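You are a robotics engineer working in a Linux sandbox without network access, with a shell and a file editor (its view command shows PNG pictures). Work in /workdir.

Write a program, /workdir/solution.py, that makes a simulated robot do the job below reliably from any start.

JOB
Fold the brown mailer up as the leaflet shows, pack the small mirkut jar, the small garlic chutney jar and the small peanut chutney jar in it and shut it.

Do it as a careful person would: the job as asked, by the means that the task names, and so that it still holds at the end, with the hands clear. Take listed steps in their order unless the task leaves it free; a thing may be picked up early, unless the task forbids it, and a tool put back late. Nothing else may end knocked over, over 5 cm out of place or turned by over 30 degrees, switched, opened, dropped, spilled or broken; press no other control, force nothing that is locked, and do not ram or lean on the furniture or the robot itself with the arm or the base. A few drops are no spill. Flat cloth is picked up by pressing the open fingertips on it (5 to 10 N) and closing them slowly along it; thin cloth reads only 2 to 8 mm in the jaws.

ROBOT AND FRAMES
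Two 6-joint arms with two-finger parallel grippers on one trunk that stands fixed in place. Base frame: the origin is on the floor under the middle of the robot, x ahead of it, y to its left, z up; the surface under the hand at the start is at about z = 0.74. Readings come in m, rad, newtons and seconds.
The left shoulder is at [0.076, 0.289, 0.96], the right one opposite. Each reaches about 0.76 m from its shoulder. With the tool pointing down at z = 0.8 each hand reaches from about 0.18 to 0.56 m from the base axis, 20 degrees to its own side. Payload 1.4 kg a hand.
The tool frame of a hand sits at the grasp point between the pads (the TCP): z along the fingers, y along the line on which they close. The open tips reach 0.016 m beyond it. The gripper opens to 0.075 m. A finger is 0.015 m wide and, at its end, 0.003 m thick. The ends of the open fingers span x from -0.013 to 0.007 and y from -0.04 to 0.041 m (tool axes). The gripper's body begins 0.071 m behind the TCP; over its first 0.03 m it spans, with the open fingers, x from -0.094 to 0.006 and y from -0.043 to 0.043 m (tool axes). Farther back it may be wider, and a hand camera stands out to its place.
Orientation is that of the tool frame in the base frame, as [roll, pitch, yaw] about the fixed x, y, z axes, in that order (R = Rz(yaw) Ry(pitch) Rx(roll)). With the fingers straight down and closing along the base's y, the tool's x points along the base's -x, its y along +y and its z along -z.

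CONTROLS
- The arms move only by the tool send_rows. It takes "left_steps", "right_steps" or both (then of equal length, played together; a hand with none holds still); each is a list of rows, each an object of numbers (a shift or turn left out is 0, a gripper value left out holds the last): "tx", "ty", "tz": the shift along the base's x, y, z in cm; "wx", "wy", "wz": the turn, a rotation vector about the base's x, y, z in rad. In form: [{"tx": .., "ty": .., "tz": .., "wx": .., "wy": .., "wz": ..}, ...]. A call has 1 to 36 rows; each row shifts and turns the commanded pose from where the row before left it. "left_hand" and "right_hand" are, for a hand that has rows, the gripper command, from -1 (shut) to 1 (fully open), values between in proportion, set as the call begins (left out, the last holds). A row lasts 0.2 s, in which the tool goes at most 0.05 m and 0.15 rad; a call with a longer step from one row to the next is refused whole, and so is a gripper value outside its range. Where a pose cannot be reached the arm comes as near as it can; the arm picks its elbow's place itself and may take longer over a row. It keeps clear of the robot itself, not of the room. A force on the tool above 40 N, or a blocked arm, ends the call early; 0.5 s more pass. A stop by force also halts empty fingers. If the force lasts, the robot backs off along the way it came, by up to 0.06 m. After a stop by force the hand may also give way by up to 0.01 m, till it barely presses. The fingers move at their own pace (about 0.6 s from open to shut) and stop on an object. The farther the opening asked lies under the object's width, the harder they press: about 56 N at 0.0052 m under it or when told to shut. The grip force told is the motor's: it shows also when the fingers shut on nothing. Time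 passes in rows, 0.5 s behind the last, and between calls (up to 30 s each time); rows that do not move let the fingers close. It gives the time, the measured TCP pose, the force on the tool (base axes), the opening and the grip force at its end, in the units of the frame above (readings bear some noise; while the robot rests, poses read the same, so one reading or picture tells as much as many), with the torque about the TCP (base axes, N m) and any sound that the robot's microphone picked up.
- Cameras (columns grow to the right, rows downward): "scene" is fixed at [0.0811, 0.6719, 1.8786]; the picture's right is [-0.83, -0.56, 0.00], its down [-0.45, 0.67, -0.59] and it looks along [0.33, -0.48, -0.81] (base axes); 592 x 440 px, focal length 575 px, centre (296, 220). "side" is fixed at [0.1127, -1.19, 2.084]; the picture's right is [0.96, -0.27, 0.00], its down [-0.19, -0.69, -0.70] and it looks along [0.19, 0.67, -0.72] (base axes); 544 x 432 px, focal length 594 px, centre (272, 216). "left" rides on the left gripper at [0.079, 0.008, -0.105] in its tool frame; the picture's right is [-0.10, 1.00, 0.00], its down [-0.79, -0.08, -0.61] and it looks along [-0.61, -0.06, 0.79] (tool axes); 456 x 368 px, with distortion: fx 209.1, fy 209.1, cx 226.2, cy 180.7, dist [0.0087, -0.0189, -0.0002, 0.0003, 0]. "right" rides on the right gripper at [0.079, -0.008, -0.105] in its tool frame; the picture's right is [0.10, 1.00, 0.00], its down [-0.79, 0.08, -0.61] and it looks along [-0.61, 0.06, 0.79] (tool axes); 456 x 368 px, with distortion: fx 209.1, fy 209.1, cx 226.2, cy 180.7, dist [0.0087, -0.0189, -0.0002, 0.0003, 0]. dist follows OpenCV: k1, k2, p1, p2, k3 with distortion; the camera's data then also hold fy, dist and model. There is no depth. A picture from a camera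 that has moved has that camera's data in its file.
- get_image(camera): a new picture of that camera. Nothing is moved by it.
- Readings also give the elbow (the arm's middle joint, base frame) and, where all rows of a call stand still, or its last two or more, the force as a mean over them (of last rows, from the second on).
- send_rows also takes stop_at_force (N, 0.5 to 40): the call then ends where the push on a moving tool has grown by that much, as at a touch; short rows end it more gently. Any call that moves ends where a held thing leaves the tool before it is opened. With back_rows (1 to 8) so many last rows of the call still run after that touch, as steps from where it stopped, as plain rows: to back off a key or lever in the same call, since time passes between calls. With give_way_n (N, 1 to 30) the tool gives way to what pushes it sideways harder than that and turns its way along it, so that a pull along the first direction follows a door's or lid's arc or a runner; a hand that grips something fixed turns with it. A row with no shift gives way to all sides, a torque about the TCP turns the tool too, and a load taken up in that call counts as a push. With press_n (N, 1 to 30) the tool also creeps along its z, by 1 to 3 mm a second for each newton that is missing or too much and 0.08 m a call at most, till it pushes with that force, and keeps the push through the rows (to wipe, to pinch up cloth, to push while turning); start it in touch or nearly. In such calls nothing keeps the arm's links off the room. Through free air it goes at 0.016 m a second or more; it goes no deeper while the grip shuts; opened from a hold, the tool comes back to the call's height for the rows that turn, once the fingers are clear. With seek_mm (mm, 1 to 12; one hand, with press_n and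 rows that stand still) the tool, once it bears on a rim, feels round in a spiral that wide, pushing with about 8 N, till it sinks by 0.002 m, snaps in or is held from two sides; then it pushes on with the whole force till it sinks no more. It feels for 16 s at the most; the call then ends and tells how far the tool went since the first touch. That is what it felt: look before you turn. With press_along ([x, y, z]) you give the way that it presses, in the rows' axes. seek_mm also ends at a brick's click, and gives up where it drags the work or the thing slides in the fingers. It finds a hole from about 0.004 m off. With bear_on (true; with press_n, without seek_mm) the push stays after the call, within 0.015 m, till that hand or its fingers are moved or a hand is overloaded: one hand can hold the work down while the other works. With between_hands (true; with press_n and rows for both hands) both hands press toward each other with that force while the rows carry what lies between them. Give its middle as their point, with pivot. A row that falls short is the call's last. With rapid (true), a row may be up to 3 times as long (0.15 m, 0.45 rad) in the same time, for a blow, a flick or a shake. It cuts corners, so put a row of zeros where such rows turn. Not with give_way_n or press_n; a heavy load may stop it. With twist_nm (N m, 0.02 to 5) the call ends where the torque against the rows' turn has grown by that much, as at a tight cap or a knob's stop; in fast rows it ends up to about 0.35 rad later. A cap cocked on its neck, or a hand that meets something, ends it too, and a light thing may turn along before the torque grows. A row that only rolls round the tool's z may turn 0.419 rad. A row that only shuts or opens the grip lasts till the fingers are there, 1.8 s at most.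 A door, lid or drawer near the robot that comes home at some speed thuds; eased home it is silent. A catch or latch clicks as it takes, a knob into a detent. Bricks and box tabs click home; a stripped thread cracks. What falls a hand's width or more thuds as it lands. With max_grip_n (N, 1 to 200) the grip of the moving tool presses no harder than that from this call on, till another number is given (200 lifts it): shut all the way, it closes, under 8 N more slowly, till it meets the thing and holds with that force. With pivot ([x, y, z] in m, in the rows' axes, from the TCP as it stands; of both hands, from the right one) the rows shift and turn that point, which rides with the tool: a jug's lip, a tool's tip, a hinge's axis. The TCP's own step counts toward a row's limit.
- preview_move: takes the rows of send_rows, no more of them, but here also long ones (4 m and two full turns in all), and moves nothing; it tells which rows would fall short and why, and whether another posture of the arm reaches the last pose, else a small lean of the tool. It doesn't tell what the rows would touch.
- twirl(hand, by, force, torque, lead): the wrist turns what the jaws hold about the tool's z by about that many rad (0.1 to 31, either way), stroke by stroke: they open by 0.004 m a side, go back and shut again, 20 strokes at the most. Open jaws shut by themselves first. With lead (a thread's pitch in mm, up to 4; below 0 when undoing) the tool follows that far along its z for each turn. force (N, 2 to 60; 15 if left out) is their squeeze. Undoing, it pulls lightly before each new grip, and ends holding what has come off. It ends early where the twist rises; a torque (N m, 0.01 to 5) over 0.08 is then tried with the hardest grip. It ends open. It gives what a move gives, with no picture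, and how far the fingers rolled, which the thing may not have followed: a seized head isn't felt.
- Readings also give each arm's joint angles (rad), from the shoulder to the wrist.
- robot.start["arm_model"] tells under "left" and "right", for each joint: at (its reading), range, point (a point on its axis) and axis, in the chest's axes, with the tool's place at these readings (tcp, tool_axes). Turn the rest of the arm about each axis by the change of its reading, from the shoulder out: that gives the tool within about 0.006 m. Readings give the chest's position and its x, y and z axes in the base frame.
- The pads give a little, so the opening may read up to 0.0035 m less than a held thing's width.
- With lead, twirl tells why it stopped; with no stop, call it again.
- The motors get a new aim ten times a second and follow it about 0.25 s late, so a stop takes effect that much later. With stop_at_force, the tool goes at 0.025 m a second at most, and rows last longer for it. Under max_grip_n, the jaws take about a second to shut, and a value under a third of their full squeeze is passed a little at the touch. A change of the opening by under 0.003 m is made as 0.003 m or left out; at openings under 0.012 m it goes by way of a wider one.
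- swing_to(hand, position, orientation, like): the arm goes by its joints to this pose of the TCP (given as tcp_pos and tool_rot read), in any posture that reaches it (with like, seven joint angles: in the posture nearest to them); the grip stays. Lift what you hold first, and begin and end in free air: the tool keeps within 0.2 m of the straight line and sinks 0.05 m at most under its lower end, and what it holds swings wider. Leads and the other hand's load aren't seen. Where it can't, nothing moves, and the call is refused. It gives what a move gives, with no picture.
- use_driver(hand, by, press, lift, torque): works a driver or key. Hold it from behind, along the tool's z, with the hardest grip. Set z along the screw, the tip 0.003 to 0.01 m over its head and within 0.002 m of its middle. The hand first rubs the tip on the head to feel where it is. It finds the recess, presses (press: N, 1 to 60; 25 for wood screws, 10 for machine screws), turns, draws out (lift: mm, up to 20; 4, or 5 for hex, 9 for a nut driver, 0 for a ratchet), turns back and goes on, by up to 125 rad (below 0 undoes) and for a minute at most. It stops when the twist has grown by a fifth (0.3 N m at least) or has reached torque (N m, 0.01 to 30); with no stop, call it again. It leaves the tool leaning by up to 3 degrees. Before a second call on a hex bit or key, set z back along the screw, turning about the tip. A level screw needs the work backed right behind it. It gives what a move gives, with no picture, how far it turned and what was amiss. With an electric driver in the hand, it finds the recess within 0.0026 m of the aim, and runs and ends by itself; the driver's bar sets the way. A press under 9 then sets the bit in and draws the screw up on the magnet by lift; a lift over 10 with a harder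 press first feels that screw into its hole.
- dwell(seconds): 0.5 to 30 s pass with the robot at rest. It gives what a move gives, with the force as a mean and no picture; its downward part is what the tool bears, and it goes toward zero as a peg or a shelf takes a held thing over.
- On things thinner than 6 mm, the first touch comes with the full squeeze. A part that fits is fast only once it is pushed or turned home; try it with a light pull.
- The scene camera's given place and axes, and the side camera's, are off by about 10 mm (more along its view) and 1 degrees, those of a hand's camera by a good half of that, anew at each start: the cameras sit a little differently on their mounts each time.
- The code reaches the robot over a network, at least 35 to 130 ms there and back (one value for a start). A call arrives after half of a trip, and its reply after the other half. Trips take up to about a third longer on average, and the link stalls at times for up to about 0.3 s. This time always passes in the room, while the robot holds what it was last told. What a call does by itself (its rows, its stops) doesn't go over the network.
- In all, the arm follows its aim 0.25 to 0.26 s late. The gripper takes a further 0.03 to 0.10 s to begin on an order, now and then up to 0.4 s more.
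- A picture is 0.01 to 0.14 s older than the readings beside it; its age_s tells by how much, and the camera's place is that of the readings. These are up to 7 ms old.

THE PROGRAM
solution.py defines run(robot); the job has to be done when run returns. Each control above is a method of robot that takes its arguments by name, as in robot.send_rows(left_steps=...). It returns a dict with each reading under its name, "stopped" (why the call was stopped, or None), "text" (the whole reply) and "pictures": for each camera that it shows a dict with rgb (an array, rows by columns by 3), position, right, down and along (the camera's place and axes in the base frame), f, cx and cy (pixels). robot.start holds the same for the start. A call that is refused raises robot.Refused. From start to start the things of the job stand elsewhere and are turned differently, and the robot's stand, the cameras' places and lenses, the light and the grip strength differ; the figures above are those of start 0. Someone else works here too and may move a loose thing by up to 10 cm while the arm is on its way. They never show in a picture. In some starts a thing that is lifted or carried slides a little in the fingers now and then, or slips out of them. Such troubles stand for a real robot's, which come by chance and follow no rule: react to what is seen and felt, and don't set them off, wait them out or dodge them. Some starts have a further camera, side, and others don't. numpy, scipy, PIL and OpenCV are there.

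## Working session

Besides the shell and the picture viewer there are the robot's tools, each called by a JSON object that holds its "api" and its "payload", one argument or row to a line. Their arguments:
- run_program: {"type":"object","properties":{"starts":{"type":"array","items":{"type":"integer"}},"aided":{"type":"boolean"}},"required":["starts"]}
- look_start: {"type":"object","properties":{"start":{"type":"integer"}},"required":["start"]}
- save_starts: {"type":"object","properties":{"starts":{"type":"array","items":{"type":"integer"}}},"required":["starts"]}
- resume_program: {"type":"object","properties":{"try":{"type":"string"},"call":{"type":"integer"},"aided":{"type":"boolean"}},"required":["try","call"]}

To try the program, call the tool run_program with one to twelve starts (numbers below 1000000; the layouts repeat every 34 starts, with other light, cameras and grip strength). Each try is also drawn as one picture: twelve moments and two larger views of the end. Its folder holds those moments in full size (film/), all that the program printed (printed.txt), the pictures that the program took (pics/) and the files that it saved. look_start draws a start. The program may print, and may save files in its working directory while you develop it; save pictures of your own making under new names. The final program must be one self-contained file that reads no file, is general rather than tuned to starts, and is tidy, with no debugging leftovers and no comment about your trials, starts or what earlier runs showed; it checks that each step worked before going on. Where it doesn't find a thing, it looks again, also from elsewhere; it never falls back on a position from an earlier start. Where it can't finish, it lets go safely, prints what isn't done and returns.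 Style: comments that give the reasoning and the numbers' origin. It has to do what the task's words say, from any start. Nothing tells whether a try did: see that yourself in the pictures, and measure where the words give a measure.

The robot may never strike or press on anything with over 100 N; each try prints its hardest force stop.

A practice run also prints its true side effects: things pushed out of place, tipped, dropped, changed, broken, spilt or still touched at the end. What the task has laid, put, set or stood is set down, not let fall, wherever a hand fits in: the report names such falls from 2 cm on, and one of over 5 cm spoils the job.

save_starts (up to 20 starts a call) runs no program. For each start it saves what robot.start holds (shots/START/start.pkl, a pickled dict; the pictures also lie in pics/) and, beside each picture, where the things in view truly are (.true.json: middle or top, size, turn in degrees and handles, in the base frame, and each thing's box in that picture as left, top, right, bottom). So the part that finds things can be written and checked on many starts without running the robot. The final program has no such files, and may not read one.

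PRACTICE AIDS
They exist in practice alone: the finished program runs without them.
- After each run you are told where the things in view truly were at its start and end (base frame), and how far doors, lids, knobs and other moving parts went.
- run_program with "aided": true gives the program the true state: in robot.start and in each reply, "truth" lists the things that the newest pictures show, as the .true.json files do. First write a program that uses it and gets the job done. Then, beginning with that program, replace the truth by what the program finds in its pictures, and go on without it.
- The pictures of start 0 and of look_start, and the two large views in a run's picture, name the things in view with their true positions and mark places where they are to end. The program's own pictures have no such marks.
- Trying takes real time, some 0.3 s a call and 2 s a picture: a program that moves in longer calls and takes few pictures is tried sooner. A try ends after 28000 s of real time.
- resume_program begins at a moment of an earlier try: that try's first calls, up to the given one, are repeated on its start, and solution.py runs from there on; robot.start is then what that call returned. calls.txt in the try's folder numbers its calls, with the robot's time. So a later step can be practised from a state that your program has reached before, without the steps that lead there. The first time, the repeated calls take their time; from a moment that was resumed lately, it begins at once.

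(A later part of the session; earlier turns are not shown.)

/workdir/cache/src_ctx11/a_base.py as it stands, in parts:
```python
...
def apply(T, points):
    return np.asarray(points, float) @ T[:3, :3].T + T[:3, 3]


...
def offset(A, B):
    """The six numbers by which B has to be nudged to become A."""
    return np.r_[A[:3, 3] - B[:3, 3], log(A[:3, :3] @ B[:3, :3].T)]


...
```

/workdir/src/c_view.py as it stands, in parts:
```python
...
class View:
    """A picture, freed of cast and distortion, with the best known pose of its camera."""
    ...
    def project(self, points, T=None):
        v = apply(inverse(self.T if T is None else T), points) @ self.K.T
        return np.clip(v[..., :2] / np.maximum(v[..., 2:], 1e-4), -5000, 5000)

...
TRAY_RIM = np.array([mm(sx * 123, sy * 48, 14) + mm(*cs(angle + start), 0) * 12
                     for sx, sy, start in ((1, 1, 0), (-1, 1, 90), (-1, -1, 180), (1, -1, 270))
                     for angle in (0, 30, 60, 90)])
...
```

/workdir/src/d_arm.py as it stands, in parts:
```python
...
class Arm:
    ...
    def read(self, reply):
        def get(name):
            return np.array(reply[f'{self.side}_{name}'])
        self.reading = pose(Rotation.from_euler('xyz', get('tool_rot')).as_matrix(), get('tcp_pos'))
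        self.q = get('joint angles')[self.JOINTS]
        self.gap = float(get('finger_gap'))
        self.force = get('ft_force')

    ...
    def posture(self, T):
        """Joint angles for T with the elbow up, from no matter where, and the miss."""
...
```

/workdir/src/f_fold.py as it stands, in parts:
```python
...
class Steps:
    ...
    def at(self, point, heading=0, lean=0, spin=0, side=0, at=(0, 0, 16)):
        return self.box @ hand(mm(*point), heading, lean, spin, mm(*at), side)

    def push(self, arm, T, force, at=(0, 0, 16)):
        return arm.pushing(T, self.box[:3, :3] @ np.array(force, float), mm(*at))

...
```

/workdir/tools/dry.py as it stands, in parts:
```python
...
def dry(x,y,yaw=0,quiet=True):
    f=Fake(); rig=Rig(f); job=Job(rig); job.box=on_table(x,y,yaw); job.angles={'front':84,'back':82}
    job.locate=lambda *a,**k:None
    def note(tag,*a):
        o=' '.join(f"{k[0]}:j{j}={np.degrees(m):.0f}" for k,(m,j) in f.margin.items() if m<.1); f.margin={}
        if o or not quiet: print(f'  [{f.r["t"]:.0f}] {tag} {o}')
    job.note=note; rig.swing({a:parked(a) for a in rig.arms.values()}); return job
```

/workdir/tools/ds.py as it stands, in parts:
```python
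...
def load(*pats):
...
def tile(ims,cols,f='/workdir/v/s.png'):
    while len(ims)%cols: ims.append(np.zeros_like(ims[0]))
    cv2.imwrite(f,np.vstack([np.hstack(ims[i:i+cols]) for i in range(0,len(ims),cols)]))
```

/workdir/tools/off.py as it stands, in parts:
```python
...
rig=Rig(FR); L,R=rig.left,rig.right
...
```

```bash
cd /workdir; cat src/c_view.py
```

```text
# ---------------------------------------------------------------- pictures

CELL = 0.005  # maps of the table have x along their rows
GROUND = np.stack(np.broadcast_arrays(np.arange(0, 1.1, CELL)[None], np.arange(-0.7, 0.85, CELL)[:, None], TABLE), -1)


def cells(points):
    return (np.asarray(points)[..., :2] - GROUND[0, 0, :2]) / CELL


def sample(image, uv):
    """Bilinear samples of an image; NaN outside it."""
    grid = uv.reshape(-1, uv.shape[-2], 2).astype('f')
    values = cv2.remap(image, grid[..., 0], grid[..., 1], cv2.INTER_LINEAR,
                       borderMode=cv2.BORDER_CONSTANT, borderValue=(np.nan,) * 3)
    return values.reshape(uv.shape[:-1] + image.shape[2:])


def given_pose(picture):
    axes = np.column_stack([picture['right'], picture['down'], picture['along']])
    return pose(Rotation.from_matrix(axes).as_matrix(), picture['position'])


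def peak(response, positions, width):
    """Strength and sub-sample position of each row's highest peak."""
    top = response.max(1)
    near = np.abs(np.arange(response.shape[1]) - response.argmax(1)[:, None]) < width
    weight = np.maximum(response - 0.5 * top[:, None], 0) * near
    return top, (weight * positions).sum(1) / (weight.sum(1) + 1e-9)


# Hues are log(red / green) and log(blue / green), which a change of light hardly alters.
TABLE_HUE, CARD_HUE, GREY_HUE = (-0.19, -0.17), (0.19, -0.30), (0, 0)


def balanced(rgb):
    """The picture without its camera's colour cast, at the brightness that gives the table a green of 100.

    A cast shifts all hues alike: it is the shift that puts most pixels on the known hues.
    """
    pixels = np.log(rgb[::3, ::3].reshape(-1, 3) + 3)
    pixels = pixels[(pixels.min(1) > np.log(35)) & (pixels.max(1) < np.log(240))]
    hues, step = pixels[:, ::2] - pixels[:, 1:2], 0.01
    counts = np.histogram2d(*hues.T, bins=[np.arange(-0.605, 0.61, step)] * 2)[0]
    counts = cv2.GaussianBlur(counts, (0, 0), 1.5)
    casts = np.arange(-18, 19)
    votes = sum(weight * np.sqrt(counts[np.ix_(casts + 60 + round(r / step), casts + 60 + round(b / step))])
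                for (r, b), weight in ((TABLE_HUE, 1), (CARD_HUE, 1), (GREY_HUE, 0.3)))
    cast = casts[list(np.unravel_index(votes.argmax(), votes.shape))] * step
    table = np.linalg.norm(hues - cast - TABLE_HUE, axis=1) < 0.05
    level = np.exp(np.percentile(pixels[table, 1], 65)) if table.any() else 100
    return rgb * (100 / level / np.exp([cast[0], 0, cast[1]])).astype('f')


class View:
    """A picture, freed of cast and distortion, with the best known pose of its camera."""

    def __init__(self, picture, T):
        self.T = T
        self.K = np.array([[picture['f'], 0, picture['cx']], [0, picture.get('fy', picture['f']), picture['cy']], [0, 0, 1]])
        rgb = cv2.GaussianBlur(picture['rgb'].astype('f'), (0, 0), 0.6)
        if 'dist' in picture:
            maps = cv2.initUndistortRectifyMap(self.K, np.array(picture['dist'], float), None, self.K,
                                               rgb.shape[1::-1], cv2.CV_32FC1)
            rgb = cv2.remap(rgb, *maps, cv2.INTER_LINEAR, borderMode=cv2.BORDER_REPLICATE)
        self.rgb = balanced(rgb)
        red, green, _ = cv2.split(self.rgb)
        # Red less green over brightness hardly depends on the light: about +0.07 on the
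        # card, -0.065 on the table, +0.02 on the tray and 0 on the robot.
        self.warmth = (red - green) / (self.rgb.sum(-1) + 15)

    def card(self):
        """1 on card, below 0 on what is clearly something else, 0 on the dark robot, which may hide either."""
        white = ramp(self.rgb.max(-1), 135, 165) * ramp(self.warmth, 0.055, 0.035)
        red, green, blue = cv2.split(np.log(cv2.blur(self.rgb, (3, 3)) + 3))
        yellow = 2 * green - red - blue  # 0.1 or more on card, about 0 on wood and the floor
        brown = ramp(self.warmth, 0.02, 0.055) * (1.5 * ramp(yellow, -0.02, 0.06) - 0.5)
        return (brown - np.maximum(self.green(), white)).astype('f')

    def robot(self):
        """The dark, colourless hands, and 3 px round them."""
        low, high = cv2.blur(self.rgb, (3, 3)).min(-1), cv2.blur(self.rgb, (3, 3)).max(-1)
        dark = ((high < 70) & (high - low < 0.16 * high + 2)).astype('u1')
        return cv2.dilate(cv2.morphologyEx(dark, cv2.MORPH_OPEN, np.ones((5, 5))), np.ones((9, 9))) > 0

    def green(self):
        return ramp(self.warmth, -0.014, -0.049).astype('f')

    def lid(self, colour):
        """1 where a pixel has the hue of this jar's lid, 0 elsewhere."""
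        red, green, blue = cv2.split(np.log(self.rgb + 3))
        # Glare moves a hue straight toward grey. Wood, the strongest other hue, lies 0.55 from grey.
        direction = np.degrees(np.arctan2(green - blue, red - green))
        return (ramp(np.abs(direction - colour), 13, 8) * ramp(np.hypot(green - blue, red - green), 0.6, 0.8)).astype('f')

    def project(self, points, T=None):
        v = apply(inverse(self.T if T is None else T), points) @ self.K.T
        return np.clip(v[..., :2] / np.maximum(v[..., 2:], 1e-4), -5000, 5000)

    def draw(self, polygons, canvas=None, value=1):
        """The picture of these flat polygons: `value` inside them, 0 elsewhere."""
        canvas = np.zeros(self.warmth.shape, 'u1') if canvas is None else canvas
        P = self.K @ inverse(self.T)[:3]
        for polygon in polygons:
            v = apply(P, polygon)
            depth = v[:, 2] - 0.02
            if depth.min() < 0:  # cut off what lies behind the camera
                later = np.roll(depth, -1)
                cuts = v + (np.roll(v, -1, 0) - v) * (depth / (depth - later + 1e-12))[:, None]
                v = np.stack([v, cuts], 1)[np.c_[depth > 0, depth * later < 0]]
            if len(v):
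                cv2.fillPoly(canvas, [(16 * v[:, :2] / v[:, 2:] + 0.5).astype('i')], value, shift=4)
        return canvas

    def chart(self, image, height=0):
        """An image of this camera as a map of the level `height` over the table; 0 where unseen."""
        return np.nan_to_num(sample(image, self.project(GROUND + height * Z)))

    def across(self, points, tangents, outward, T=None):
        """Pixels of edge points, and unit pixel normals that point to the outward side."""
        uv = self.project(points, T)
        t = self.project(points + 1e-4 * tangents, T) - uv
        n = np.c_[t[:, 1], -t[:, 0]] / (np.linalg.norm(t, axis=1)[:, None] + 1e-12)
        return uv, n * np.sign(((self.project(points + 1e-4 * outward, T) - uv) * n).sum(1))[:, None]


def search_blank(view, yaws=range(-180, 180, 4)):
    """Pose of the flat blank in one picture and the share of it that matched.

    The picture is drawn as a map of the table, and the die-cut is slid over that map:
    it should cover card, with table all round it.
    """
    half = 66  # 0.33 m either way holds the blank and its margin
    warmth = view.chart(view.warmth)
    card = (ramp(warmth, 0.03, 0.055) * ramp(warmth, 0.14, 0.11)).astype('f')  # redder is wood
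    table = ramp(warmth, -0.015, -0.045).astype('f')
    best = (-np.inf, None)
    for yaw in yaws:
        inside = np.zeros((2 * half + 1,) * 2, 'f')
        for panel in PANELS.values():
            corners = (panel.outline @ turn(Z, yaw).T)[:, :2] / CELL + half
            cv2.fillPoly(inside, [np.round(corners * 16).astype('i')], 1, shift=4)
        margin = cv2.dilate(inside, np.ones((9, 9))) - inside
        score = (cv2.filter2D(card, -1, inside - 1.5 * margin, borderType=cv2.BORDER_CONSTANT)
                 + cv2.filter2D(table, -1, margin - 1.5 * inside, borderType=cv2.BORDER_CONSTANT))
        score /= inside.sum() + margin.sum()
        j, i = np.unravel_index(score.argmax(), score.shape)
        if score[j, i] > best[0]:
            best = (score[j, i], on_table(*GROUND[j, i, :2], yaw))
    return best[1], best[0]


def sight_blank(view, box, T, reaches=(12, 8, 5, 3, 3)):
    """Camera pose from the flat blank's outline, beginning at T.

    Returns the pose and the square root of its information matrix, or None if too
    little of the outline fits. reaches: how many pixels each round searches.
    """
    points, normals = apply(box, EDGE_POINTS), EDGE_NORMALS @ box[:3, :3].T
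    # A near edge ends at the card's underside, a far edge at its upper side.
    points[:, 2] -= CARD / 2 * np.sign(((T[:3, 3] - points) * normals).sum(1))
    first, slack = T, np.diag(1 / np.r_[[0.02] * 3, [0.06] * 3] ** 2)
    for reach in reaches:
        uv, n = view.across(points, np.cross(Z, normals), normals, T)
        s = np.arange(-reach - 3, reach + 3.1, 0.5)
        v = sample(view.warmth, uv[:, None] + s[:, None] * n[:, None])
        step = np.where((v[:, :-12] > 0.035) & (v[:, 12:] < -0.025), v[:, 4:-8] - v[:, 8:-4], 0)
        strength, shift = peak(np.nan_to_num(step), s[6:-6], 5)
        ok = strength > 0.025
        if ok.sum() < 70:
            return None
        found = uv + shift[:, None] * n
        for _ in range(4):
            def misses(x):
                return ((view.project(points[ok], nudged(T, x)) - found[ok]) * n[ok]).sum(1)
            r = misses(np.zeros(6))
            J, w = jacobian(misses, np.zeros(6), r), 1 / (1 + (5 * r / reach) ** 2)
            information = J.T @ (J * w[:, None]) + slack
            T = nudged(T, -np.linalg.solve(information, J.T @ (w * r) + slack @ offset(T, first)))
    if np.mean(np.abs(r) < 1) < 0.75:
        return None
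    # Edges are good to about 0.6 px; the joints' play adds some 0.3 mm and 2 mrad.
    spread = 0.36 * np.linalg.inv(information) + np.diag(np.r_[[3e-4] * 3, [2e-3] * 3] ** 2)
    return T, np.linalg.cholesky(np.linalg.inv(spread)).T


def finger_outline():
    """Points, tangents and outward directions of the open fingers' outline (tool frame),
    as the hand's camera sees it: up the pad's slanted edge, over the tip, down the back."""
    corners = np.array([mm(-38.1, 0, -30), mm(-5.9, 0, 16), mm(7.3, 0, 16),
                        mm(7.3, 2.7, 16), mm(7.3, 7.4, -11), mm(7.3, 16.9, -34)]) + MAX_GAP / 2 * Y
    rows = []
    for s in (1, -1):
        c = corners * [1, s, 1]
        for a, b, n, out in zip(c, c[1:], (12, 3, 2, 8, 12), (-s * Y, -s * Y, Z, s * Y, s * Y)):
            rows += [(a + t * (b - a), unit(b - a), out) for t in np.linspace(0, 1, n + 2)[1:-1]]
    return [np.array(column) for column in zip(*rows)]


def sight_fingers(views, mount):
    """The camera's pose on the tool, from the dark open fingers in its own pictures.

    The mean of several pictures blurs all but the fingers. mount is the given pose,
    which is good to about 5 mm and half a degree.
    """
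    view = views[0]
    points, tangents, outward = finger_outline()
    light = np.log(np.mean([v.rgb for v in views], 0).max(-1) + 10)
    soft = cv2.GaussianBlur(light, (0, 0), 1.0)
    shifts = np.stack(np.meshgrid(*[np.arange(-27, 28, 1.5)] * 2), -1).reshape(-1, 1, 2)
    best = (-np.inf, None)
    for closer in np.arange(-0.015, 0.016, 0.003):
        uv, n = view.across(points, tangents, outward, mount @ pose(p=closer * Z))
        contrast = sample(soft, shifts + uv + 2.5 * n) - sample(soft, shifts + uv - 2.5 * n)
        score = np.nansum(np.clip(contrast, -0.3, 0.4), 1)
        if score.max() > best[0]:
            sideways = -shifts[score.argmax(), 0] * (0.125 - closer) / view.K[0, 0]  # fingers at 0.125 m
            best = (score.max(), np.r_[mount[:3, :3] @ np.r_[sideways, closer], 0, 0, 0])
    x = best[1]
    for reach in (5, 3, 2):
        uv, n = view.across(points, tangents, outward, nudged(mount, x))
        s = np.arange(-reach - 1, reach + 1.1, 0.25)
        v = np.exp(sample(light, uv[:, None] + s[:, None] * n[:, None]))
        strength, shift = peak(np.nan_to_num((v[:, 8:] - v[:, :-8]) / v.mean(1)[:, None]), s[4:-4], 6)
        found, ok = uv + shift[:, None] * n, strength > 0.15
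        x = least_squares(lambda x: np.r_[((view.project(points, nudged(mount, x)) - found) * n).sum(1) * ok / 0.4,
                                          x / np.r_[[0.005] * 3, [0.008] * 3]],
                          x, loss='soft_l1', x_scale=1e-3).x
    return nudged(mount, x)



def climb(score, x, steps, rounds=5):
    """The nearest peak of score(x) and its height, by steps along the axes that halve each round."""
    x, best = np.array(x, float), score(x)
    for size in 0.5 ** np.arange(rounds):
        for _ in range(8):
            begin = x
            for step in [*np.diag(steps) * size, *np.diag(steps) * -size, None]:
                step = x - begin if step is None else step  # last, go on along the ridge just found
                while step.any() and (value := score(x + step)) > best:
                    x, best = x + step, value
            if x is begin:
                break
    return x, best


def cover(views, masks, polygons):
    """The sum of the masks over the pixels that these polygons cover."""
    return sum(cv2.sumElems(cv2.copyTo(mask, view.draw(polygons)))[0] for view, mask in zip(views, masks))


def fit_mailer(views, box, angles):
    """The mailer's pose from its outline, beginning at `box`."""
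    masks = [view.card() for view in views]
    x, _ = climb(lambda x: cover(views, masks, faces(on_table(*x), angles)), [*box[:2, 3], yaw_of(box)], [0.016, 0.016, 4], 6)
    return on_table(*x)


class Match:
    """How well a folded mailer matches some views, in pixels: it should cover card and
    nothing else, and the picture should change across those of its borders that are in sight."""
    EDGE, HALF, BASE = 4, 0.025, 0.45

    def __init__(self, views):
        self.views, self.masks, self.changes = views, [view.card() for view in views], []
        for view in views:
            light = np.log(view.rgb + 10)
            gx, gy = (cv2.Sobel(light, -1, *order, scale=1 / 8) for order in ((1, 0), (0, 1)))
            change = cv2.GaussianBlur(np.dstack([(a * b).mean(-1) for a, b in ((gx, gx), (gx, gy), (gy, gy))]), (0, 0), 1.0)
            self.changes.append(np.where(view.robot()[..., None], np.float32('nan'), change))

    def __call__(self, box, angles):
        frames = box @ np.array(list(fold(angles).values()))
        polygons = [apply(frame, panel.outline) for frame, panel in zip(frames, PANELS.values())]
        score = cover(self.views, self.masks, polygons)
        bends = np.abs([angles[name] for name in PANELS])[BORDERS.owners]
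        weights = np.where(BORDERS.creases, ramp(bends, 20, 70), 1)
        used = weights > 0
        owners, weights = BORDERS.owners[used], weights[used]
        points = np.einsum('nij,nj->ni', frames[owners, :3, :3], BORDERS.points[used]) + frames[owners, :3, 3]
        pieces = np.einsum('nij,nj->ni', frames[owners, :3, :3], BORDERS.pieces[used])
        flat = (points - frames[:, None, :3, 3]) @ frames[:, :3, :3] - CARD / 2 * Z  # in each panel's own frame
        for view, change in zip(self.views, self.changes):
            eye = (view.T[:3, 3] - frames[:, None, :3, 3]) @ frames[:, :3, :3] - CARD / 2 * Z
            # A panel hides what lies over 2 mm behind its middle plane.
            k, n = np.nonzero(flat[..., 2] * np.sign(eye[..., 2]) < -0.002)
            a, b = flat[k, n], eye[k, 0]
            seen = np.ones(len(points), bool)
            seen[n[panel_at(a + (b - a) * (a[:, 2:] / (a - b)[:, 2:])) == k]] = False
            uv = view.project(points[seen])
            du, dv = (view.project(points[seen] + pieces[seen]) - uv).T
            length = np.hypot(du, dv) + 1e-6
            across = np.sqrt(np.abs((sample(change, uv[None])[0] * np.c_[dv * dv, -2 * du * dv, du * du]).sum(1))) / length
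            score += self.EDGE * np.nansum(weights[seen] * length * (across / (across + self.HALF) - self.BASE))
        return score


def fit_folds(views, box, angles, expected):
    """The mailer's pose and the angles of its creases after a step.

    box, angles: as they were before; expected: the angles that the step should have changed.
    Other creases that are still flat (0) or locked (90) are taken to have stayed so.
    """
    match = Match(views)
    names = [name for name in PANELS if name in expected or angles[name] not in (0, 90)]
    # The fourth figure after x, y and yaw is a height, which takes up the arms' sag.
    likely = np.array([0] + [(angles | expected)[name] for name in names], float)
    slack = np.array([0.004] + [40 if name in expected else 2 if name == 'lid' else 6 for name in names])
    # A tilt of the bottom is tried such that the front and back walls keep their directions.
    moves = np.eye(len(likely))
    if 'bottom' in names:
        moves[1, 1:] += [{'back': 1, 'front': -1}.get(name, 0) for name in names]

    def state(x):
        return on_table(*x[:3]), angles | dict(zip(names, (x[3:] @ moves)[1:]))

    def score(x):
        box, found = state(x)
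        if not 0 <= found['bottom'] <= max(found['back'], 0) + 1:  # nothing reaches under the table
            return -np.inf
        return match(pose(p=x[3] * Z) @ box, found) - 25 * np.log1p(((x[3:] @ moves - likely) / slack) ** 2).sum()
    steps, results = np.r_[0.008, 0.008, 2, 0.004, [6] * len(names)], []
    for begin in (angles | expected, angles)[:1 + bool(expected)]:
        x = np.r_[box[:2, 3], yaw_of(box), np.linalg.solve(moves.T, [0] + [begin[name] for name in names])]
        x, _ = climb(score, x, np.r_[2 * steps[:3], np.zeros(len(likely))], 3)
        for name in [*expected] * 2:
            trials = np.tile(x, (35, 1))
            trials[1:, 4 + names.index(name)] = np.arange(-20, 116, 4)
            x = max(trials, key=score)
        results.append(climb(score, x, steps, 4))
    return state(max(results, key=lambda result: result[1])[0])


# ---------------------------------------------------------------- jars and tray

# The jars in the order of the task, each with the direction of its lid's hue from grey:
# red, orange and yellow, like their labels.
JARS = {'mirkut': 13, 'garlic chutney': 58, 'peanut chutney': 80}
JAR_RADIUS, JAR_HEIGHT, TRAY_FLOOR = 0.0235, 0.044, 0.004
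RING = np.array([(*cs(angle), 0) for angle in range(0, 360, 20)])
TRAY_RIM = np.array([mm(sx * 123, sy * 48, 14) + mm(*cs(angle + start), 0) * 12
                     for sx, sy, start in ((1, 1, 0), (-1, 1, 90), (-1, -1, 180), (1, -1, 270))
                     for angle in (0, 30, 60, 90)])


def search_jar(views, name):
    """Middle of a standing jar's lid, or None: a disc of its colour that all views put in
    one place at the lid's height, with tray or table round it."""
    def mean(image, radius):
        n = int(radius / CELL)
        disc = cv2.getStructuringElement(cv2.MORPH_ELLIPSE, (2 * n + 1,) * 2).astype('f')
        return cv2.filter2D(image, -1, disc / disc.sum())
    scores = []
    for view in views:
        lid = view.chart(view.lid(JARS[name]), TRAY_FLOOR + JAR_HEIGHT)
        green = view.chart(view.green())
        scores.append((mean(lid, 0.02) - 1.2 * mean(lid, 0.045)) * ramp(mean(green, 0.1), 0.05, 0.2))
    score = np.clip(scores, 0, None).sum(0)
    j, i = np.unravel_index(score.argmax(), score.shape)
    return GROUND[j, i] + (TRAY_FLOOR + JAR_HEIGHT) * Z if score[j, i] > 0.3 else None


def fit_jar(views, name, top):
    """Middle of a standing jar's lid near `top`, or None if its colour isn't there."""
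    masks = [2 * view.lid(JARS[name]) - 1 for view in views]

    def lid(x):  # 9 mm deep
        return [np.r_[x, top[2] - depth] + JAR_RADIUS * RING for depth in (0, 0.0045, 0.009)]
    x, score = climb(lambda x: cover(views, masks, lid(x)), top[:2], [0.012, 0.012])
    return np.r_[x, top[2]] if score > 0.2 * sum(view.draw(lid(x)).sum() for view in views) > 0 else None


def fit_tray(views, tray):
    """The tray's pose from its outline against the table, beginning at `tray`."""
    # The dark fingers and the jars hide the outline: they count for neither side.
    masks = [(np.clip((v.warmth + 0.022) / 0.03, -1, 1) * (v.warmth < 0.05) * ramp(v.rgb.max(-1), 45, 60)).astype('f')
             for v in views]
    x, _ = climb(lambda x: cover(views, masks, [apply(on_table(*x), TRAY_RIM * [1, 1, k]) for k in (0, 0.5, 1)]),
                 [*tray[:2, 3], yaw_of(tray)], [0.016, 0.016, 8])
    return on_table(*x)


def find_tray(views):
    """The tray's pose, or None. The jars stand in a row along it."""
    lids = np.array([lid for name in JARS if (lid := search_jar(views, name)) is not None])
    if len(lids) < 2:
        return None
    along = np.linalg.svd(lids - lids.mean(0))[2][0]
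    return fit_tray(views, on_table(*lids.mean(0)[:2], np.degrees(np.arctan2(along[1], along[0]))))
```

```bash
cd /workdir; sed -n 230,262p runs/075_start51/calls.txt | cut -c1-150; ls runs/075_start51/film; ls runs/075_start51 | grep -v look_
```

```text
230 218.5 s send_rows
231 218.7 s get_image
232 218.8 s get_image
233 219.2 s preview_move
234 221.3 s send_rows
235 221.4 s preview_move
236 222.7 s send_rows
237 222.8 s preview_move
238 223.9 s send_rows
239 224.1 s preview_move
240 228.0 s send_rows
241 228.1 s preview_move
242 231.5 s send_rows
243 231.6 s preview_move
244 232.7 s send_rows
245 232.8 s preview_move
246 234.1 s send_rows
247 234.2 s preview_move
248 236.9 s send_rows
249 237.0 s preview_move
250 238.1 s send_rows
251 238.2 s preview_move
252 239.5 s send_rows
253 239.6 s preview_move
254 242.3 s send_rows
255 242.5 s preview_move
256 244.8 s send_rows
257 245.7 s swing_to
258 246.5 s swing_to
259 246.7 s get_image
260 246.8 s get_image
261 248.3 s preview_move
262 250.4 s send_rows
00_0s.png
01_12s.png
02_42s.png
03_63s.png
04_83s.png
05_107s.png
06_127s.png
07_158s.png
08_188s.png
09_223s.png
10_279s.png
11_324s.png
calls.txt
film
film.png
free.png
mark_raise_front.pkl
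mark_raise_front2.pkl
mark_raise_front3.pkl
mark_raise_front4.pkl
pics
printed.txt
snap_00_loc.pkl
snap_01_raise_front.pkl
snap_02_raise_front.pkl
snap_03_raise_front.pkl
snap_04_raise_front.pkl
solution.py
tb.txt
```

View /workdir/runs/075_start51/film.png

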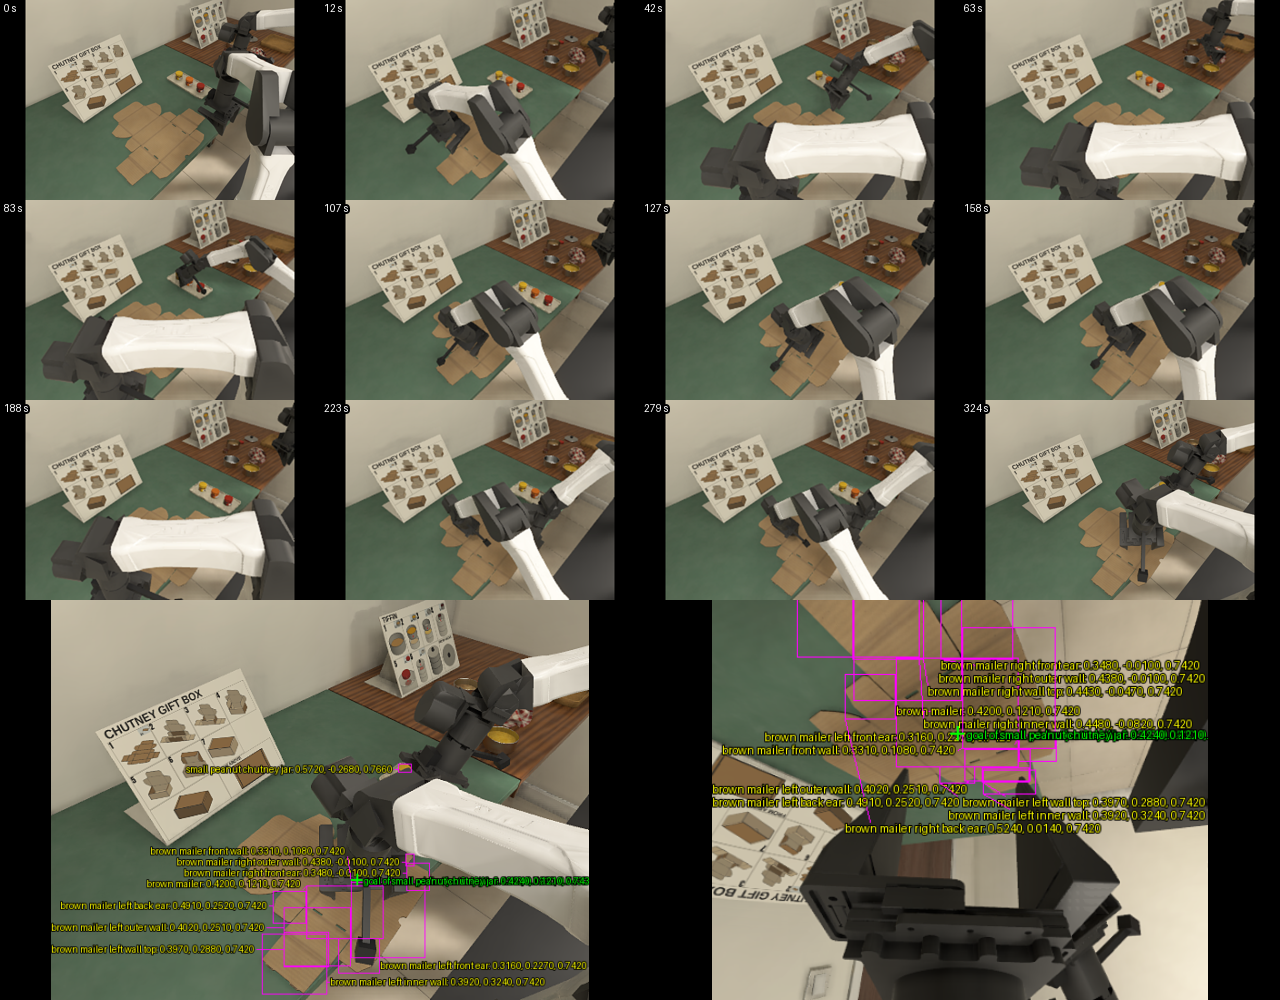

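```bash
cd /workdir; grep -n "== raise_front call" runs/075_start35/printed.txt runs/075_start44/printed.txt; n=$(grep -h "== raise_front call" runs/075_start35/printed.txt | awk '{print $4}'); sed -n "$n,$((n+14))p" runs/075_start35/calls.txt | tr '\n' ' '; echo; cat tools/dry.py; cat tools/dryall.py; cat tools/lib.py
```

```text
runs/075_start35/printed.txt:41:== raise_front call 172
runs/075_start44/printed.txt:59:== raise_front call 220
172 180.6 s get_image 173 180.9 s preview_move 174 183.0 s send_rows 175 183.2 s preview_move 176 184.4 s send_rows 177 184.8 s preview_move 178 185.8 s send_rows 179 186.0 s preview_move 180 189.7 s send_rows 181 189.9 s preview_move 182 196.2 s send_rows 183 196.3 s preview_move 184 198.8 s send_rows 185 199.0 s preview_move 186 201.9 s send_rows 
"kinematic dry run: job=dry(x,y,yaw); then call steps. Reports MISS/CLOSE/DECK/LOW and joint margins"
exec(open('/workdir/tools/off.py').read())
import os; os.makedirs('/tmp/dry',exist_ok=True); os.chdir('/tmp/dry')
class Fake:
    Refused=RuntimeError
    def __init__(s): s.start=FR.start; s.r={k:v for k,v in s.start.items() if k not in('pictures','arm_model')}; s.r['stopped']=None; s.k=Rig(FR); s.margin={}
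    def send_rows(s,**kw):
        s.r=dict(s.r); s.r.pop('heard',None)
        for sd,a in s.k.arms.items():
            for st in kw.get(sd+'_steps',[]):
                d=np.array([st[k] for k in('tx','ty','tz','wx','wy','wz')])/[100,100,100,1,1,1]
                assert np.linalg.norm(d[:3])<=.0501 and np.linalg.norm(d[3:])<=.1501,d
                a.command=nudged(a.command,d); a.command_q,m=a.solve(a.command,a.command_q,a.limits)
                g=np.minimum(a.command_q-a.limits[:,0],a.limits[:,1]-a.command_q); s.margin[sd]=min(s.margin.get(sd,(9,0)),(g.min(),g.argmin()+1))
            s.r[sd+'_tcp_pos']=a.command[:3,3]; s.r[sd+'_tool_rot']=Rotation.from_matrix(a.command[:3,:3]).as_euler('xyz'); s.r[sd+'_joint angles']=np.insert(a.command_q,2,0)
            if sd+'_hand' in kw: s.r[sd+'_finger_gap']=max(getattr(s,'held',.003),(kw[sd+'_hand']+1)/2*MAX_GAP)
        s.r['t']+=.5+.2*max(len(kw.get(k,[])) for k in('left_steps','right_steps')); return s.r
    def preview_move(s,**kw):
        for sd,a in s.k.arms.items():
            T=a.command
            for st in kw.get(sd+'_steps',[]):
                T=nudged(T,np.array([st[k] for k in('tx','ty','tz','wx','wy','wz')])/[100,100,100,1,1,1])
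                if over_deck(T)<.012: print('   SHORT',sd,round(over_deck(T)*1e3)); return {'text':'would fall short'}
        return {'text':''}
    def swing_to(s,hand,position,orientation,like):
        a=s.k.arms[hand]; a.command=pose(Rotation.from_euler('xyz',orientation).as_matrix(),position); a.command_q=np.delete(like,2); print('   swing_to'); return s.send_rows(**{hand+'_steps':[dict.fromkeys(('tx','ty','tz','wx','wy','wz'),0)]})
    def dwell(s,seconds): s.r=dict(s.r,t=s.r['t']+seconds); return s.r
def dry(x,y,yaw=0,quiet=True):
    f=Fake(); rig=Rig(f); job=Job(rig); job.box=on_table(x,y,yaw); job.angles={'front':84,'back':82}
    job.locate=lambda *a,**k:None
    def note(tag,*a):
        o=' '.join(f"{k[0]}:j{j}={np.degrees(m):.0f}" for k,(m,j) in f.margin.items() if m<.1); f.margin={}
        if o or not quiet: print(f'  [{f.r["t"]:.0f}] {tag} {o}')
    job.note=note; rig.swing({a:parked(a) for a in rig.arms.values()}); return job
"dry run of all steps home to home; checks swings against the card"
exec(open('/workdir/tools/dry.py').read())
import sys
_sw=Rig.swing
def swing(self,goals,*a,**k):
    q0={arm:arm.command_q for arm in goals}; g0={arm:arm.gap for arm in goals}; o=_sw(self,goals,*a,**k); job=G.job
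    if job is None: return o
    fr=fold(job.angles); W={n:apply(job.box@fr[n],F) for n,F in FILL.items()}; best={}
    for arm in goals:
        for t in np.linspace(0,1,13):
            q=q0[arm]+(arm.command_q-q0[arm])*t; tr=cKDTree(cloud(arm,arm.chain(q)[0],max(arm.gap,g0[arm] if t<.3 else 0),q))
            for n,P in W.items():
                d=tr.query(P,distance_upper_bound=.02)[0].min()
                if d<1: best[arm.side[0]+'-'+ABBR[n]]=min(best.get(arm.side[0]+'-'+ABBR[n],(1e9,)),(round(d*1e3),round(t,1)))
    if best: print('   SWING',G.tag,{k:(int(a),float(b)) for k,(a,b) in best.items()})
    return o
Rig.swing=swing
def dryall(x,y,yaw,only=None):
    G.job=None; G.dry=1; job=dry(x,y,yaw); G.job=job; rig=job.rig; l,r=rig.left,rig.right; job.angles=dict.fromkeys(PANELS,0); G.tag='start'; job.go_home()
    job.find_jar=lambda n:np.array([.45,-.27,.788]); rig_=job.rig; rig_.look=lambda c:None; rig_.robot.held=.003; globals()['fit_jar']=lambda v,n,t:t
    for tag,f,A in (('raise front',job.raise_front,dict(F=55,B=20)),('set front',job.set_front,dict(F=85,lfe=-12,rfe=-12)),('raise back',job.raise_back,dict(B=88,L=5,F=72,lbe=-14,rbe=-14)),
      ('rbe',lambda:job.fold_back_ear(r,l),dict(rbe=82,B=75)),('rfe',lambda:job.fold_front_ear(r,l),dict(rfe=82,F=84)),('lbe',lambda:job.fold_back_ear(l,r),dict(lbe=82,B=72)),('lfe',lambda:job.fold_front_ear(l,r),dict(lfe=82)),
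      ('rlift',lambda:job.lift_side(r,l),dict(rO=48,rT=8,rI=10)),('nudge',job.square_up,dict(B=87)),('rside',lambda:job.fold_side(r,l),dict(rO=90,rT=90,rI=90,F=89,B=88,rfe=90,rbe=90)),('llift',lambda:job.lift_side(l,r),dict(lO=48,lT=8,lI=10)),('lside',lambda:job.fold_side(l,r),dict(lO=90,lT=90,lI=90,lfe=90,lbe=90)),
      ('x',lambda:0,dict(rO=52,rT=36,rI=72)),('rretry',lambda:job.fold_side(r,l),dict(rT=50,rI=10)),('rretry2',lambda:job.fold_side(r,l),dict(rO=90,rT=90,rI=90,lO=52,lT=36,lI=72)),('lretry',lambda:job.fold_side(l,r),dict(lO=90,lT=90,lI=90)),('jar',lambda:(setattr(rig.robot,'held',.043),job.pack_jar('a',48)),{}),('jar3',lambda:job.pack_jar('a',-48),{}),('tuck',lambda:(setattr(rig.robot,'held',.003),job.fold_tuck()),dict(T=45,L=3)),('tuck2',job.fold_tuck,dict(T=72)),('rw',lambda:job.fold_wing(r,l),dict(rW=95)),('lw',lambda:job.fold_wing(l,r),dict(lW=95)),('shut',job.shut,dict(L=90,T=90))):
        if only is None or tag in only:
            G.tag=tag; print(tag,end=': ' if 0 else '\n')
            try: f()
            except Unfinished as e: print('   FAIL',e); [a.resync() for a in(l,r)]
        job.angles.update({LONG[k]:v for k,v in A.items()})
        if only is None or tag in only: G.tag=tag+' home'; job.go_home()
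    print('time',rig.reply['t'])
if __name__=='__main__' and len(sys.argv)>3: dryall(*map(float,sys.argv[1:4]),sys.argv[4].split(',') if len(sys.argv)>4 else None)
import glob,pickle,json,sys
exec(''.join(open(f).read() for f in sorted(glob.glob('/workdir/src/*.py'))))
np.set_printoptions(precision=3,suppress=True,linewidth=200)
def shot(n):
    s=pickle.load(open(f'/workdir/shots/{n}/start.pkl','rb')); T={}
    for f in glob.glob(f'/workdir/shots/{n}/pics/*.true.json')+glob.glob(f'/workdir/shots/{n}/*.true.json'):
        j=json.load(open(f)); j=j if isinstance(j,list) else j.get('things',j)
        for t in j: T[t['name']]=t
    return s,T
```

```bash
cd /workdir; cat > /tmp/t.py <<'E'
exec(open('/workdir/tools/dry.py').read())
for x,y,yaw in ((.396,.119,4),(.407,.121,2),(.427,.118,7),(.37,.12,4)):
    job=dry(x,y,yaw); l=job.rig.left
    hold=job.at((105,5,3),0,10,0,-30)
    for f in ((-7,-5,-28),(-6,-4,-24),(-5,-4,-20),(0,-4,-24)):
        P=job.push(l,hold,f); o=offset(P,hold); q,_=l.posture(hold); q2,_=l.posture(P)
        print(x,f,o[:3]*1e3,np.linalg.norm(o[:3]).round(3),np.degrees(np.linalg.norm(o[3:])).round(),np.degrees(q2-q))
E
python3 /tmp/t.py; grep -h -i "blocked (hand" runs/0[5-7]*/printed.txt | cut -c1-90 | sort | uniq -c
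```

```text
0.396 (-7, -5, -28) [-135.9   29.4  -87.7] 0.164 29.0 [ 2.7 10.4  6.2 12.   7.  -4.5]
0.396 (-6, -4, -24) [-115.7   25.4  -79.7] 0.143 25.0 [ 2.2  8.9  5.4 10.4  6.3 -3.9]
0.396 (-5, -4, -20) [-94.9  17.1 -69.2] 0.119 20.0 [ 2.1  7.4  4.4  8.4  4.7 -3. ]
0.396 (0, -4, -24) [-66.5  27.4 -80.1] 0.108 16.0 [ 1.3  8.   3.8  2.6  8.3 -4.2]
0.407 (-7, -5, -28) [-135.3   29.4  -92.2] 0.166 29.0 [ 2.7 10.7  6.3 11.6  7.3 -4.5]
0.407 (-6, -4, -24) [-115.    25.4  -83.6] 0.144 25.0 [ 2.2  9.2  5.4 10.   6.5 -3.9]
0.407 (-5, -4, -20) [-94.5  17.  -72.5] 0.12 20.0 [ 2.1  7.6  4.5  8.2  4.9 -3. ]
0.407 (0, -4, -24) [-66.2  26.7 -84.1] 0.11 16.0 [ 1.4  8.2  3.9  2.1  8.4 -4.2]
0.427 (-7, -5, -28) [-141.8   24.7  -97.9] 0.174 30.0 [ 2.9 10.9  6.4 12.4  6.8 -4.5]
0.427 (-6, -4, -24) [-120.6   21.4  -88.8] 0.151 25.0 [ 2.4  9.4  5.5 10.7  6.  -3.9]
0.427 (-5, -4, -20) [-98.7  13.5 -77. ] 0.126 21.0 [ 2.2  7.8  4.5  8.7  4.5 -3. ]
0.427 (0, -4, -24) [-72.2  25.9 -88.9] 0.117 17.0 [ 1.4  8.4  4.   3.   8.3 -4.2]
0.37 (-7, -5, -28) [-132.6   31.4  -78.7] 0.157 28.0 [ 2.6  9.9  6.  12.1  7.  -4.5]
0.37 (-6, -4, -24) [-113.1   27.2  -71.8] 0.137 24.0 [ 2.1  8.5  5.2 10.5  6.2 -3.9]
0.37 (-5, -4, -20) [-92.8  18.8 -62.5] 0.113 20.0 [ 2.   7.   4.3  8.5  4.6 -3. ]
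0.37 (0, -4, -24) [-63.2  28.3 -72.4] 0.1 15.0 [ 1.2  7.5  3.6  2.7  8.3 -4.2]
      1    STOP stopped in row 13 (right hand): the arm was blocked (hand on something outside); t
      1    STOP stopped in row 14 (left hand): the arm was blocked (hand on something outside); th
      3    STOP stopped in row 16 (left hand): the arm was blocked (hand on something outside); th
      1    extra {'stopped in row 13 (right hand)': 'the arm was blocked (hand on something outsid
      1    extra {'stopped in row 14 (left hand)': 'the arm was blocked (hand on something outside
      3    extra {'stopped in row 16 (left hand)': 'the arm was blocked (hand on something outside
      1 BLOCKED a hand was stopped: stopped in row 13 (right hand): the arm was blocked (hand on s
      1 BLOCKED a hand was stopped: stopped in row 14 (left hand): the arm was blocked (hand on so
      3 BLOCKED a hand was stopped: stopped in row 16 (left hand): the arm was blocked (hand on so
```

```bash
cd /workdir; python3 tools/lg.py 075_start47 'gauge' | cut -c1-200; python3 tools/lg.py 075_start44 'shut call' | tail -42 | cut -c1-160
```

```text
##### 075_start47

gauge [14.6 -7.6 0. 0. 0. -1.7]
 left 6 [0.4 0.1 1. -5.5 -1.2 4.9] [-0. 1.1 6.8] [0.3 -0.3 -0.3]
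 right 6 [-1. 0.7 1.6 -2.6 -1.3 -0.5] [0. -1.1 3. ] [0.1 -1.1 -0.7]
 tray [347.3 -187.3] -13 err [2. 1.5 1.6]
 tray [347.3 -187.3] -13 err [2. 1.5 1.6]
[73] down: (353,220,0) y64 r tip[-305 -160 7] lag[1 -0 -1] E[0 -0 -1] g26.0
[75] held: (353,220,0) y64 r tip[-306 -161 7] lag[1 0 -1] E[0 -0 -1] g2.5
[76] drag: (353,220,0) y64 r tip[-316 -174 7] lag[-9 -6 -1] E[-2 -2 -1 ] g2.5
[78] drag: (353,220,0) y64 r tip[-339 -194 7 ] lag[-5 -4 -1] E[-3 -3 -1] g2.5
[78] drag: (353,220,0) y64 r tip[-363 -217 7] lag[-1 -0 -0] E[-2 -2 -1] g2.5
[80] drag: (353,220,0) y64 r tip[-383 -233 7] lag[-1 -3 -0] E[-2 -3 -1] g2.5
 tray [398.3 -292.3] -13 err [26. -3.3 1.2]
[85] slid: (353,220,0) y64 r tip[-382 -233 142 ] lag[-1 -0 4] E[-0 0 2] g26.5
 tray [394.3 -292.3] -13 err [22. -3.3 1.2]
[95] down: (353,220,0) y64 r tip[-376 -252 5] lag[0 1 2] E[0 -0 -0] g26.5
[97] held: (353,220,0) y64 r tip[-376 -252 5] lag[0 1 2] E[0 0 -0] g2.5
[98] drag: (353,220,0) y64 r tip[-377 -246 5 ] lag[-6 11 1] E[-1 3 1] g2.5
 tray [392.3 -292.3] -13 err [28.3 -3.9 0.7]
[103] slid: (353,220,0) y64 r tip[-383 -241 142] lag[3 -0 2] E[0 0 1] g26.5
 mailer [368.6 212.4] 62 err [1. 0. 0.]
[112] down: (353,220,0) y64 l tip[0 -98 6] lag[0 0 -2] E[0 -1 -7] g58.0
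[114] held: (354,219,1) y64 l tip[-0 -97 6] lag[1 0 -2] E[0 -1 -7] g74.7
[115] drag: (354,215,1) y62 l tip[-3 -98 6] lag[-10 0 -2] E[-3 -2 -7] g74.7
[116] drag: (352,201,0) y55 l tip[-2 -98 6] lag[-6 1 -2] E[-3 -2 -7] g75.0
[117] drag: (351,190,0) y48 l tip[-2 -99 6] lag[-4 2 -2 ] E[-3 -2 -6] g75.0
[118] drag: (350,178,0) y42 l tip[-3 -99 6] lag[-4 3 -2] E[-3 -2 -6] g75.0
 STOP stopped in row 2 (left hand): the force on the tool passed its limit at 40 N (the readings are from after the stop)
FAILED Blocked('a hand was stopped: stopped in row 2 (left hand): the force on the tool passed its limit at 40 N (the readings are from after the stop)') (951, 'play')
[962] lid 14: (427,129,0) y4 L=15 rW=97 lW=98 T=115 l tip[19 8 158] lag[2 4 -1] E[1 0 -3] g31.5 r tip[-64 5 31] lag[0 -2 -0] E[-0 -1 0] g0.0
[963] lid 21: (427,129,0) y4 L=16 rW=97 lW=98 T=115 l tip[17 8 157] lag[-5 4 -3] E[-0 1 -3] g31.5 r tip[-63 4 31] lag[-1 -1 0 ] E[-1 -1 1] g0.0
[964] lid 28: (427,129,0) y4 L=19 rW=97 lW=98 T=115 l tip[12 8 155] lag[-10 4 -9] E[-2 0 -6] g31.0 r tip[-63 4 30] lag[-1 -1 0] E[-2 -2 1] g0.0
[966] lid 37: (427,129,0) y4 L=41 rW=97 lW=98 T=114 l tip[-12 10 135 ] lag[2 2 -1] E[-0 1 -6] g27.5 r tip[-64 4 29] lag[0 -1 2] E[-2 -3 2] g0.0
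[967] lid 46: (427,129,0) y4 L=55 rW=97 lW=98 T=108 l tip[-25 11 119] lag[6 1 6] E[-0 2 -2] g27.5 r tip[-65 2 28] lag[0 1 2] E[-2 -3 2] g0.0
[969] lid 55: (427,131,0) y4 L=63 rW=97 lW=98 T=115 l tip[-32 13 108] lag[5 -1 4] E[0 2 -2] g22.7 r tip[-65 2 29] lag[0 1 2] E[-2 -3 3] g0.0
[970] lid 64: (427,131,0) y4 L=69 rW=97 lW=98 T=111 l tip[-38 13 99] lag[3 -1 3] E[0 1 -2] g22.2 r tip[-65 3 31] lag[0 -0 -0] E[-2 -3 2] g0.0
[972] in: (426,131,0) y4 L=69 rW=97 lW=98 T=104 l tip[-43 11 89 ] lag[-20 9 -18 ] E[-2 1 -2] g58.5
[976] pressed: (426,131,0) y4 L=91 rW=97 lW=98 T=88 l tip[-57 16 65] lag[-30 15 -21] E[-2 1 -5] g58.3
[982] released: (426,131,0) y4 L=91 rW~97 lW=98 T=88
LOC [984] shut: (423,126,3) B90>74 L91>-10 rW97>90 T88>12
== shut2 call 954
BLOCKED a place is out of reach
LOC [1002] shut: (423,126,3) L91 rW97>91 T88>112
 jars [(array([-0.4, 51.2, 25. ]), 0), (array([-0.7, 4.1, 25. ]), 0), (array([-0.1, -44.1, 25. ]), 0)]
 tray [694.7 -265.7] 60 err [271.9 -395.4 -33.3]
[1012] slid: (426,131,0) y4 L~91 rW=97 lW~98 T~88 r tip[52 -366 133] lag[3 -0 6] E[-0 -0 1] g26.0
 tray [637.7 -189.7] 44 err [214.9 -319.4 -49.3]
[1020] slid: (426,131,0) y4 L~91 rW=97 lW=98 T~88 r tip[210 -368 148] lag[-7 -1 -10] E[-0 0 -1] g26.0
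 tray [636.7 -190.7] 41 err [213.9 -320.4 -52.3]
[1032] down: (426,131,0) y4 L=91 rW=97 lW~98 T~88 r tip[167 -278 14] lag[-3 -1 -4] E[0 0 -2] g26.0
[1034] held: (426,131,0) y4 L=91 rW=97 lW~98 T~88 r tip[167 -278 13] lag[-3 -0 -4] E[0 0 -1] g0.0
[1035] drag: (426,131,0) y4 L=91 rW=97 lW~98 T~88 r tip[172 -289 14] lag[-0 -11 -4] E[0 -3 -1] g0.0
[1036] drag: (426,131,0) y4 L~91 rW=97 lW~98 T~88 r tip[185 -321 15] lag[-4 -1 -5] E[0 -1 -2] g0.0
[1038] drag: (426,131,0) y4 L~91 rW=97 lW~98 T~88 r tip[194 -341 17 ] lag[-5 -2 -7] E[0 -2 -2 ] g0.0
 tray [668.7 -204.7] 41 err [245.9 -334.4 -52.3]
[1043] slid: (426,131,0) y4 L~91 rW=97 lW~98 T~88 r tip[193 -339 149] lag[2 -3 7] E[-0 -1 1] g26.0
 tray [668.7 -205.7] 42 err [245.9 -335.4 -51.8]
[1052] down: (426,131,0) y4 L~91 rW=97 lW~98 T~88 r tip[193 -296 8] lag[1 0 2 ] E[0 0 -1] g26.0
[1054] held: (426,131,0) y4 L~91 rW=97 lW~98 T~88 r tip[193 -296 7] lag[2 0 2] E[0 0 -1] g0.0
[1056] drag: (426,131,0) y4 L~91 rW=97 lW~98 T~88 r tip[192 -311 8] lag[-0 -9 2] E[-2 -3 0] g0.0
[1057] drag: (426,131,0) y4 L~91 rW=97 lW~98 T~88 r tip[189 -341 8] lag[-0 -2 2] E[-2 -2 -0] g0.0
 tray [666.7 -220.7] 44 err [243.9 -350.4 -49.8]
[1062] slid: (426,131,0) y4 L~91 rW=97 lW~98 T~88 r tip[187 -340 141] lag[2 -2 7] E[-1 -0 1] g26.0
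 tray [666.7 -216.7] 45 err [243.9 -346.4 -48.8]
[1073] down: (426,131,0) y4 L~91 rW=97 lW~98 T~88 r tip[188 -308 8] lag[1 -0 2 ] E[0 0 -1] g26.0
[1075] held: (426,131,0) y4 L~91 rW=97 lW~98 T~88 r tip[187 -309 7 ] lag[2 1 3] E[0 0 -1] g0.0
[1076] drag: (426,131,0) y4 L~91 rW=97 lW~98 T~88 r tip[189 -320 8] lag[0 -5 2] E[-1 -2 -0] g0.0
[1078] drag: (426,131,0) y4 L~91 rW=97 lW~98 T~88 r tip[187 -337 7] lag[2 -6 2] E[-1 -2 -0] g0.0
 tray [667.7 -220.7] 44 err [244.9 -350.4 -49.8]
[1083] slid: (426,131,0) y4 L~91 rW=97 lW~98 T~88 r tip[185 -338 141] lag[3 -2 6] E[-0 -0 1] g26.0
DONE
```

```bash
cd /workdir; cat > /tmp/t.py <<'E'
exec(open('/workdir/tools/ds.py').read())
ims=[]
def tr(v,T,im,col): cv2.polylines(im,[((v.project(apply(T,TRAY_RIM))+.5)*16-8).astype('i')],True,col,1,cv2.LINE_AA,4)
for run,idx in (('075_start44',[-8,-7,-6,-1]),('075_start47',[-5,-4,-3,-2])):
    F=sorted(glob.glob(f'/workdir/runs/{run}/look_*'))
    for i in idx:
        p,T,seen,g=pickle.load(open(F[i],'rb')); v=View(p,T); im=np.ascontiguousarray(np.clip(v.rgb*1.3,0,255).astype('u1')[:,:,::-1])
        ims.append(cv2.resize(im,None,fx=.72,fy=.72,interpolation=cv2.INTER_AREA))
tile(ims,4); print([k for k in seen if 'mailer' not in k])
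E
python3 /tmp/t.py
```

```text
['small mirkut jar', 'small garlic chutney jar', 'small peanut chutney jar', 'rice tin', 'top lunch tin', 'napkin', 'mirkut pot', 'jar tray']
```

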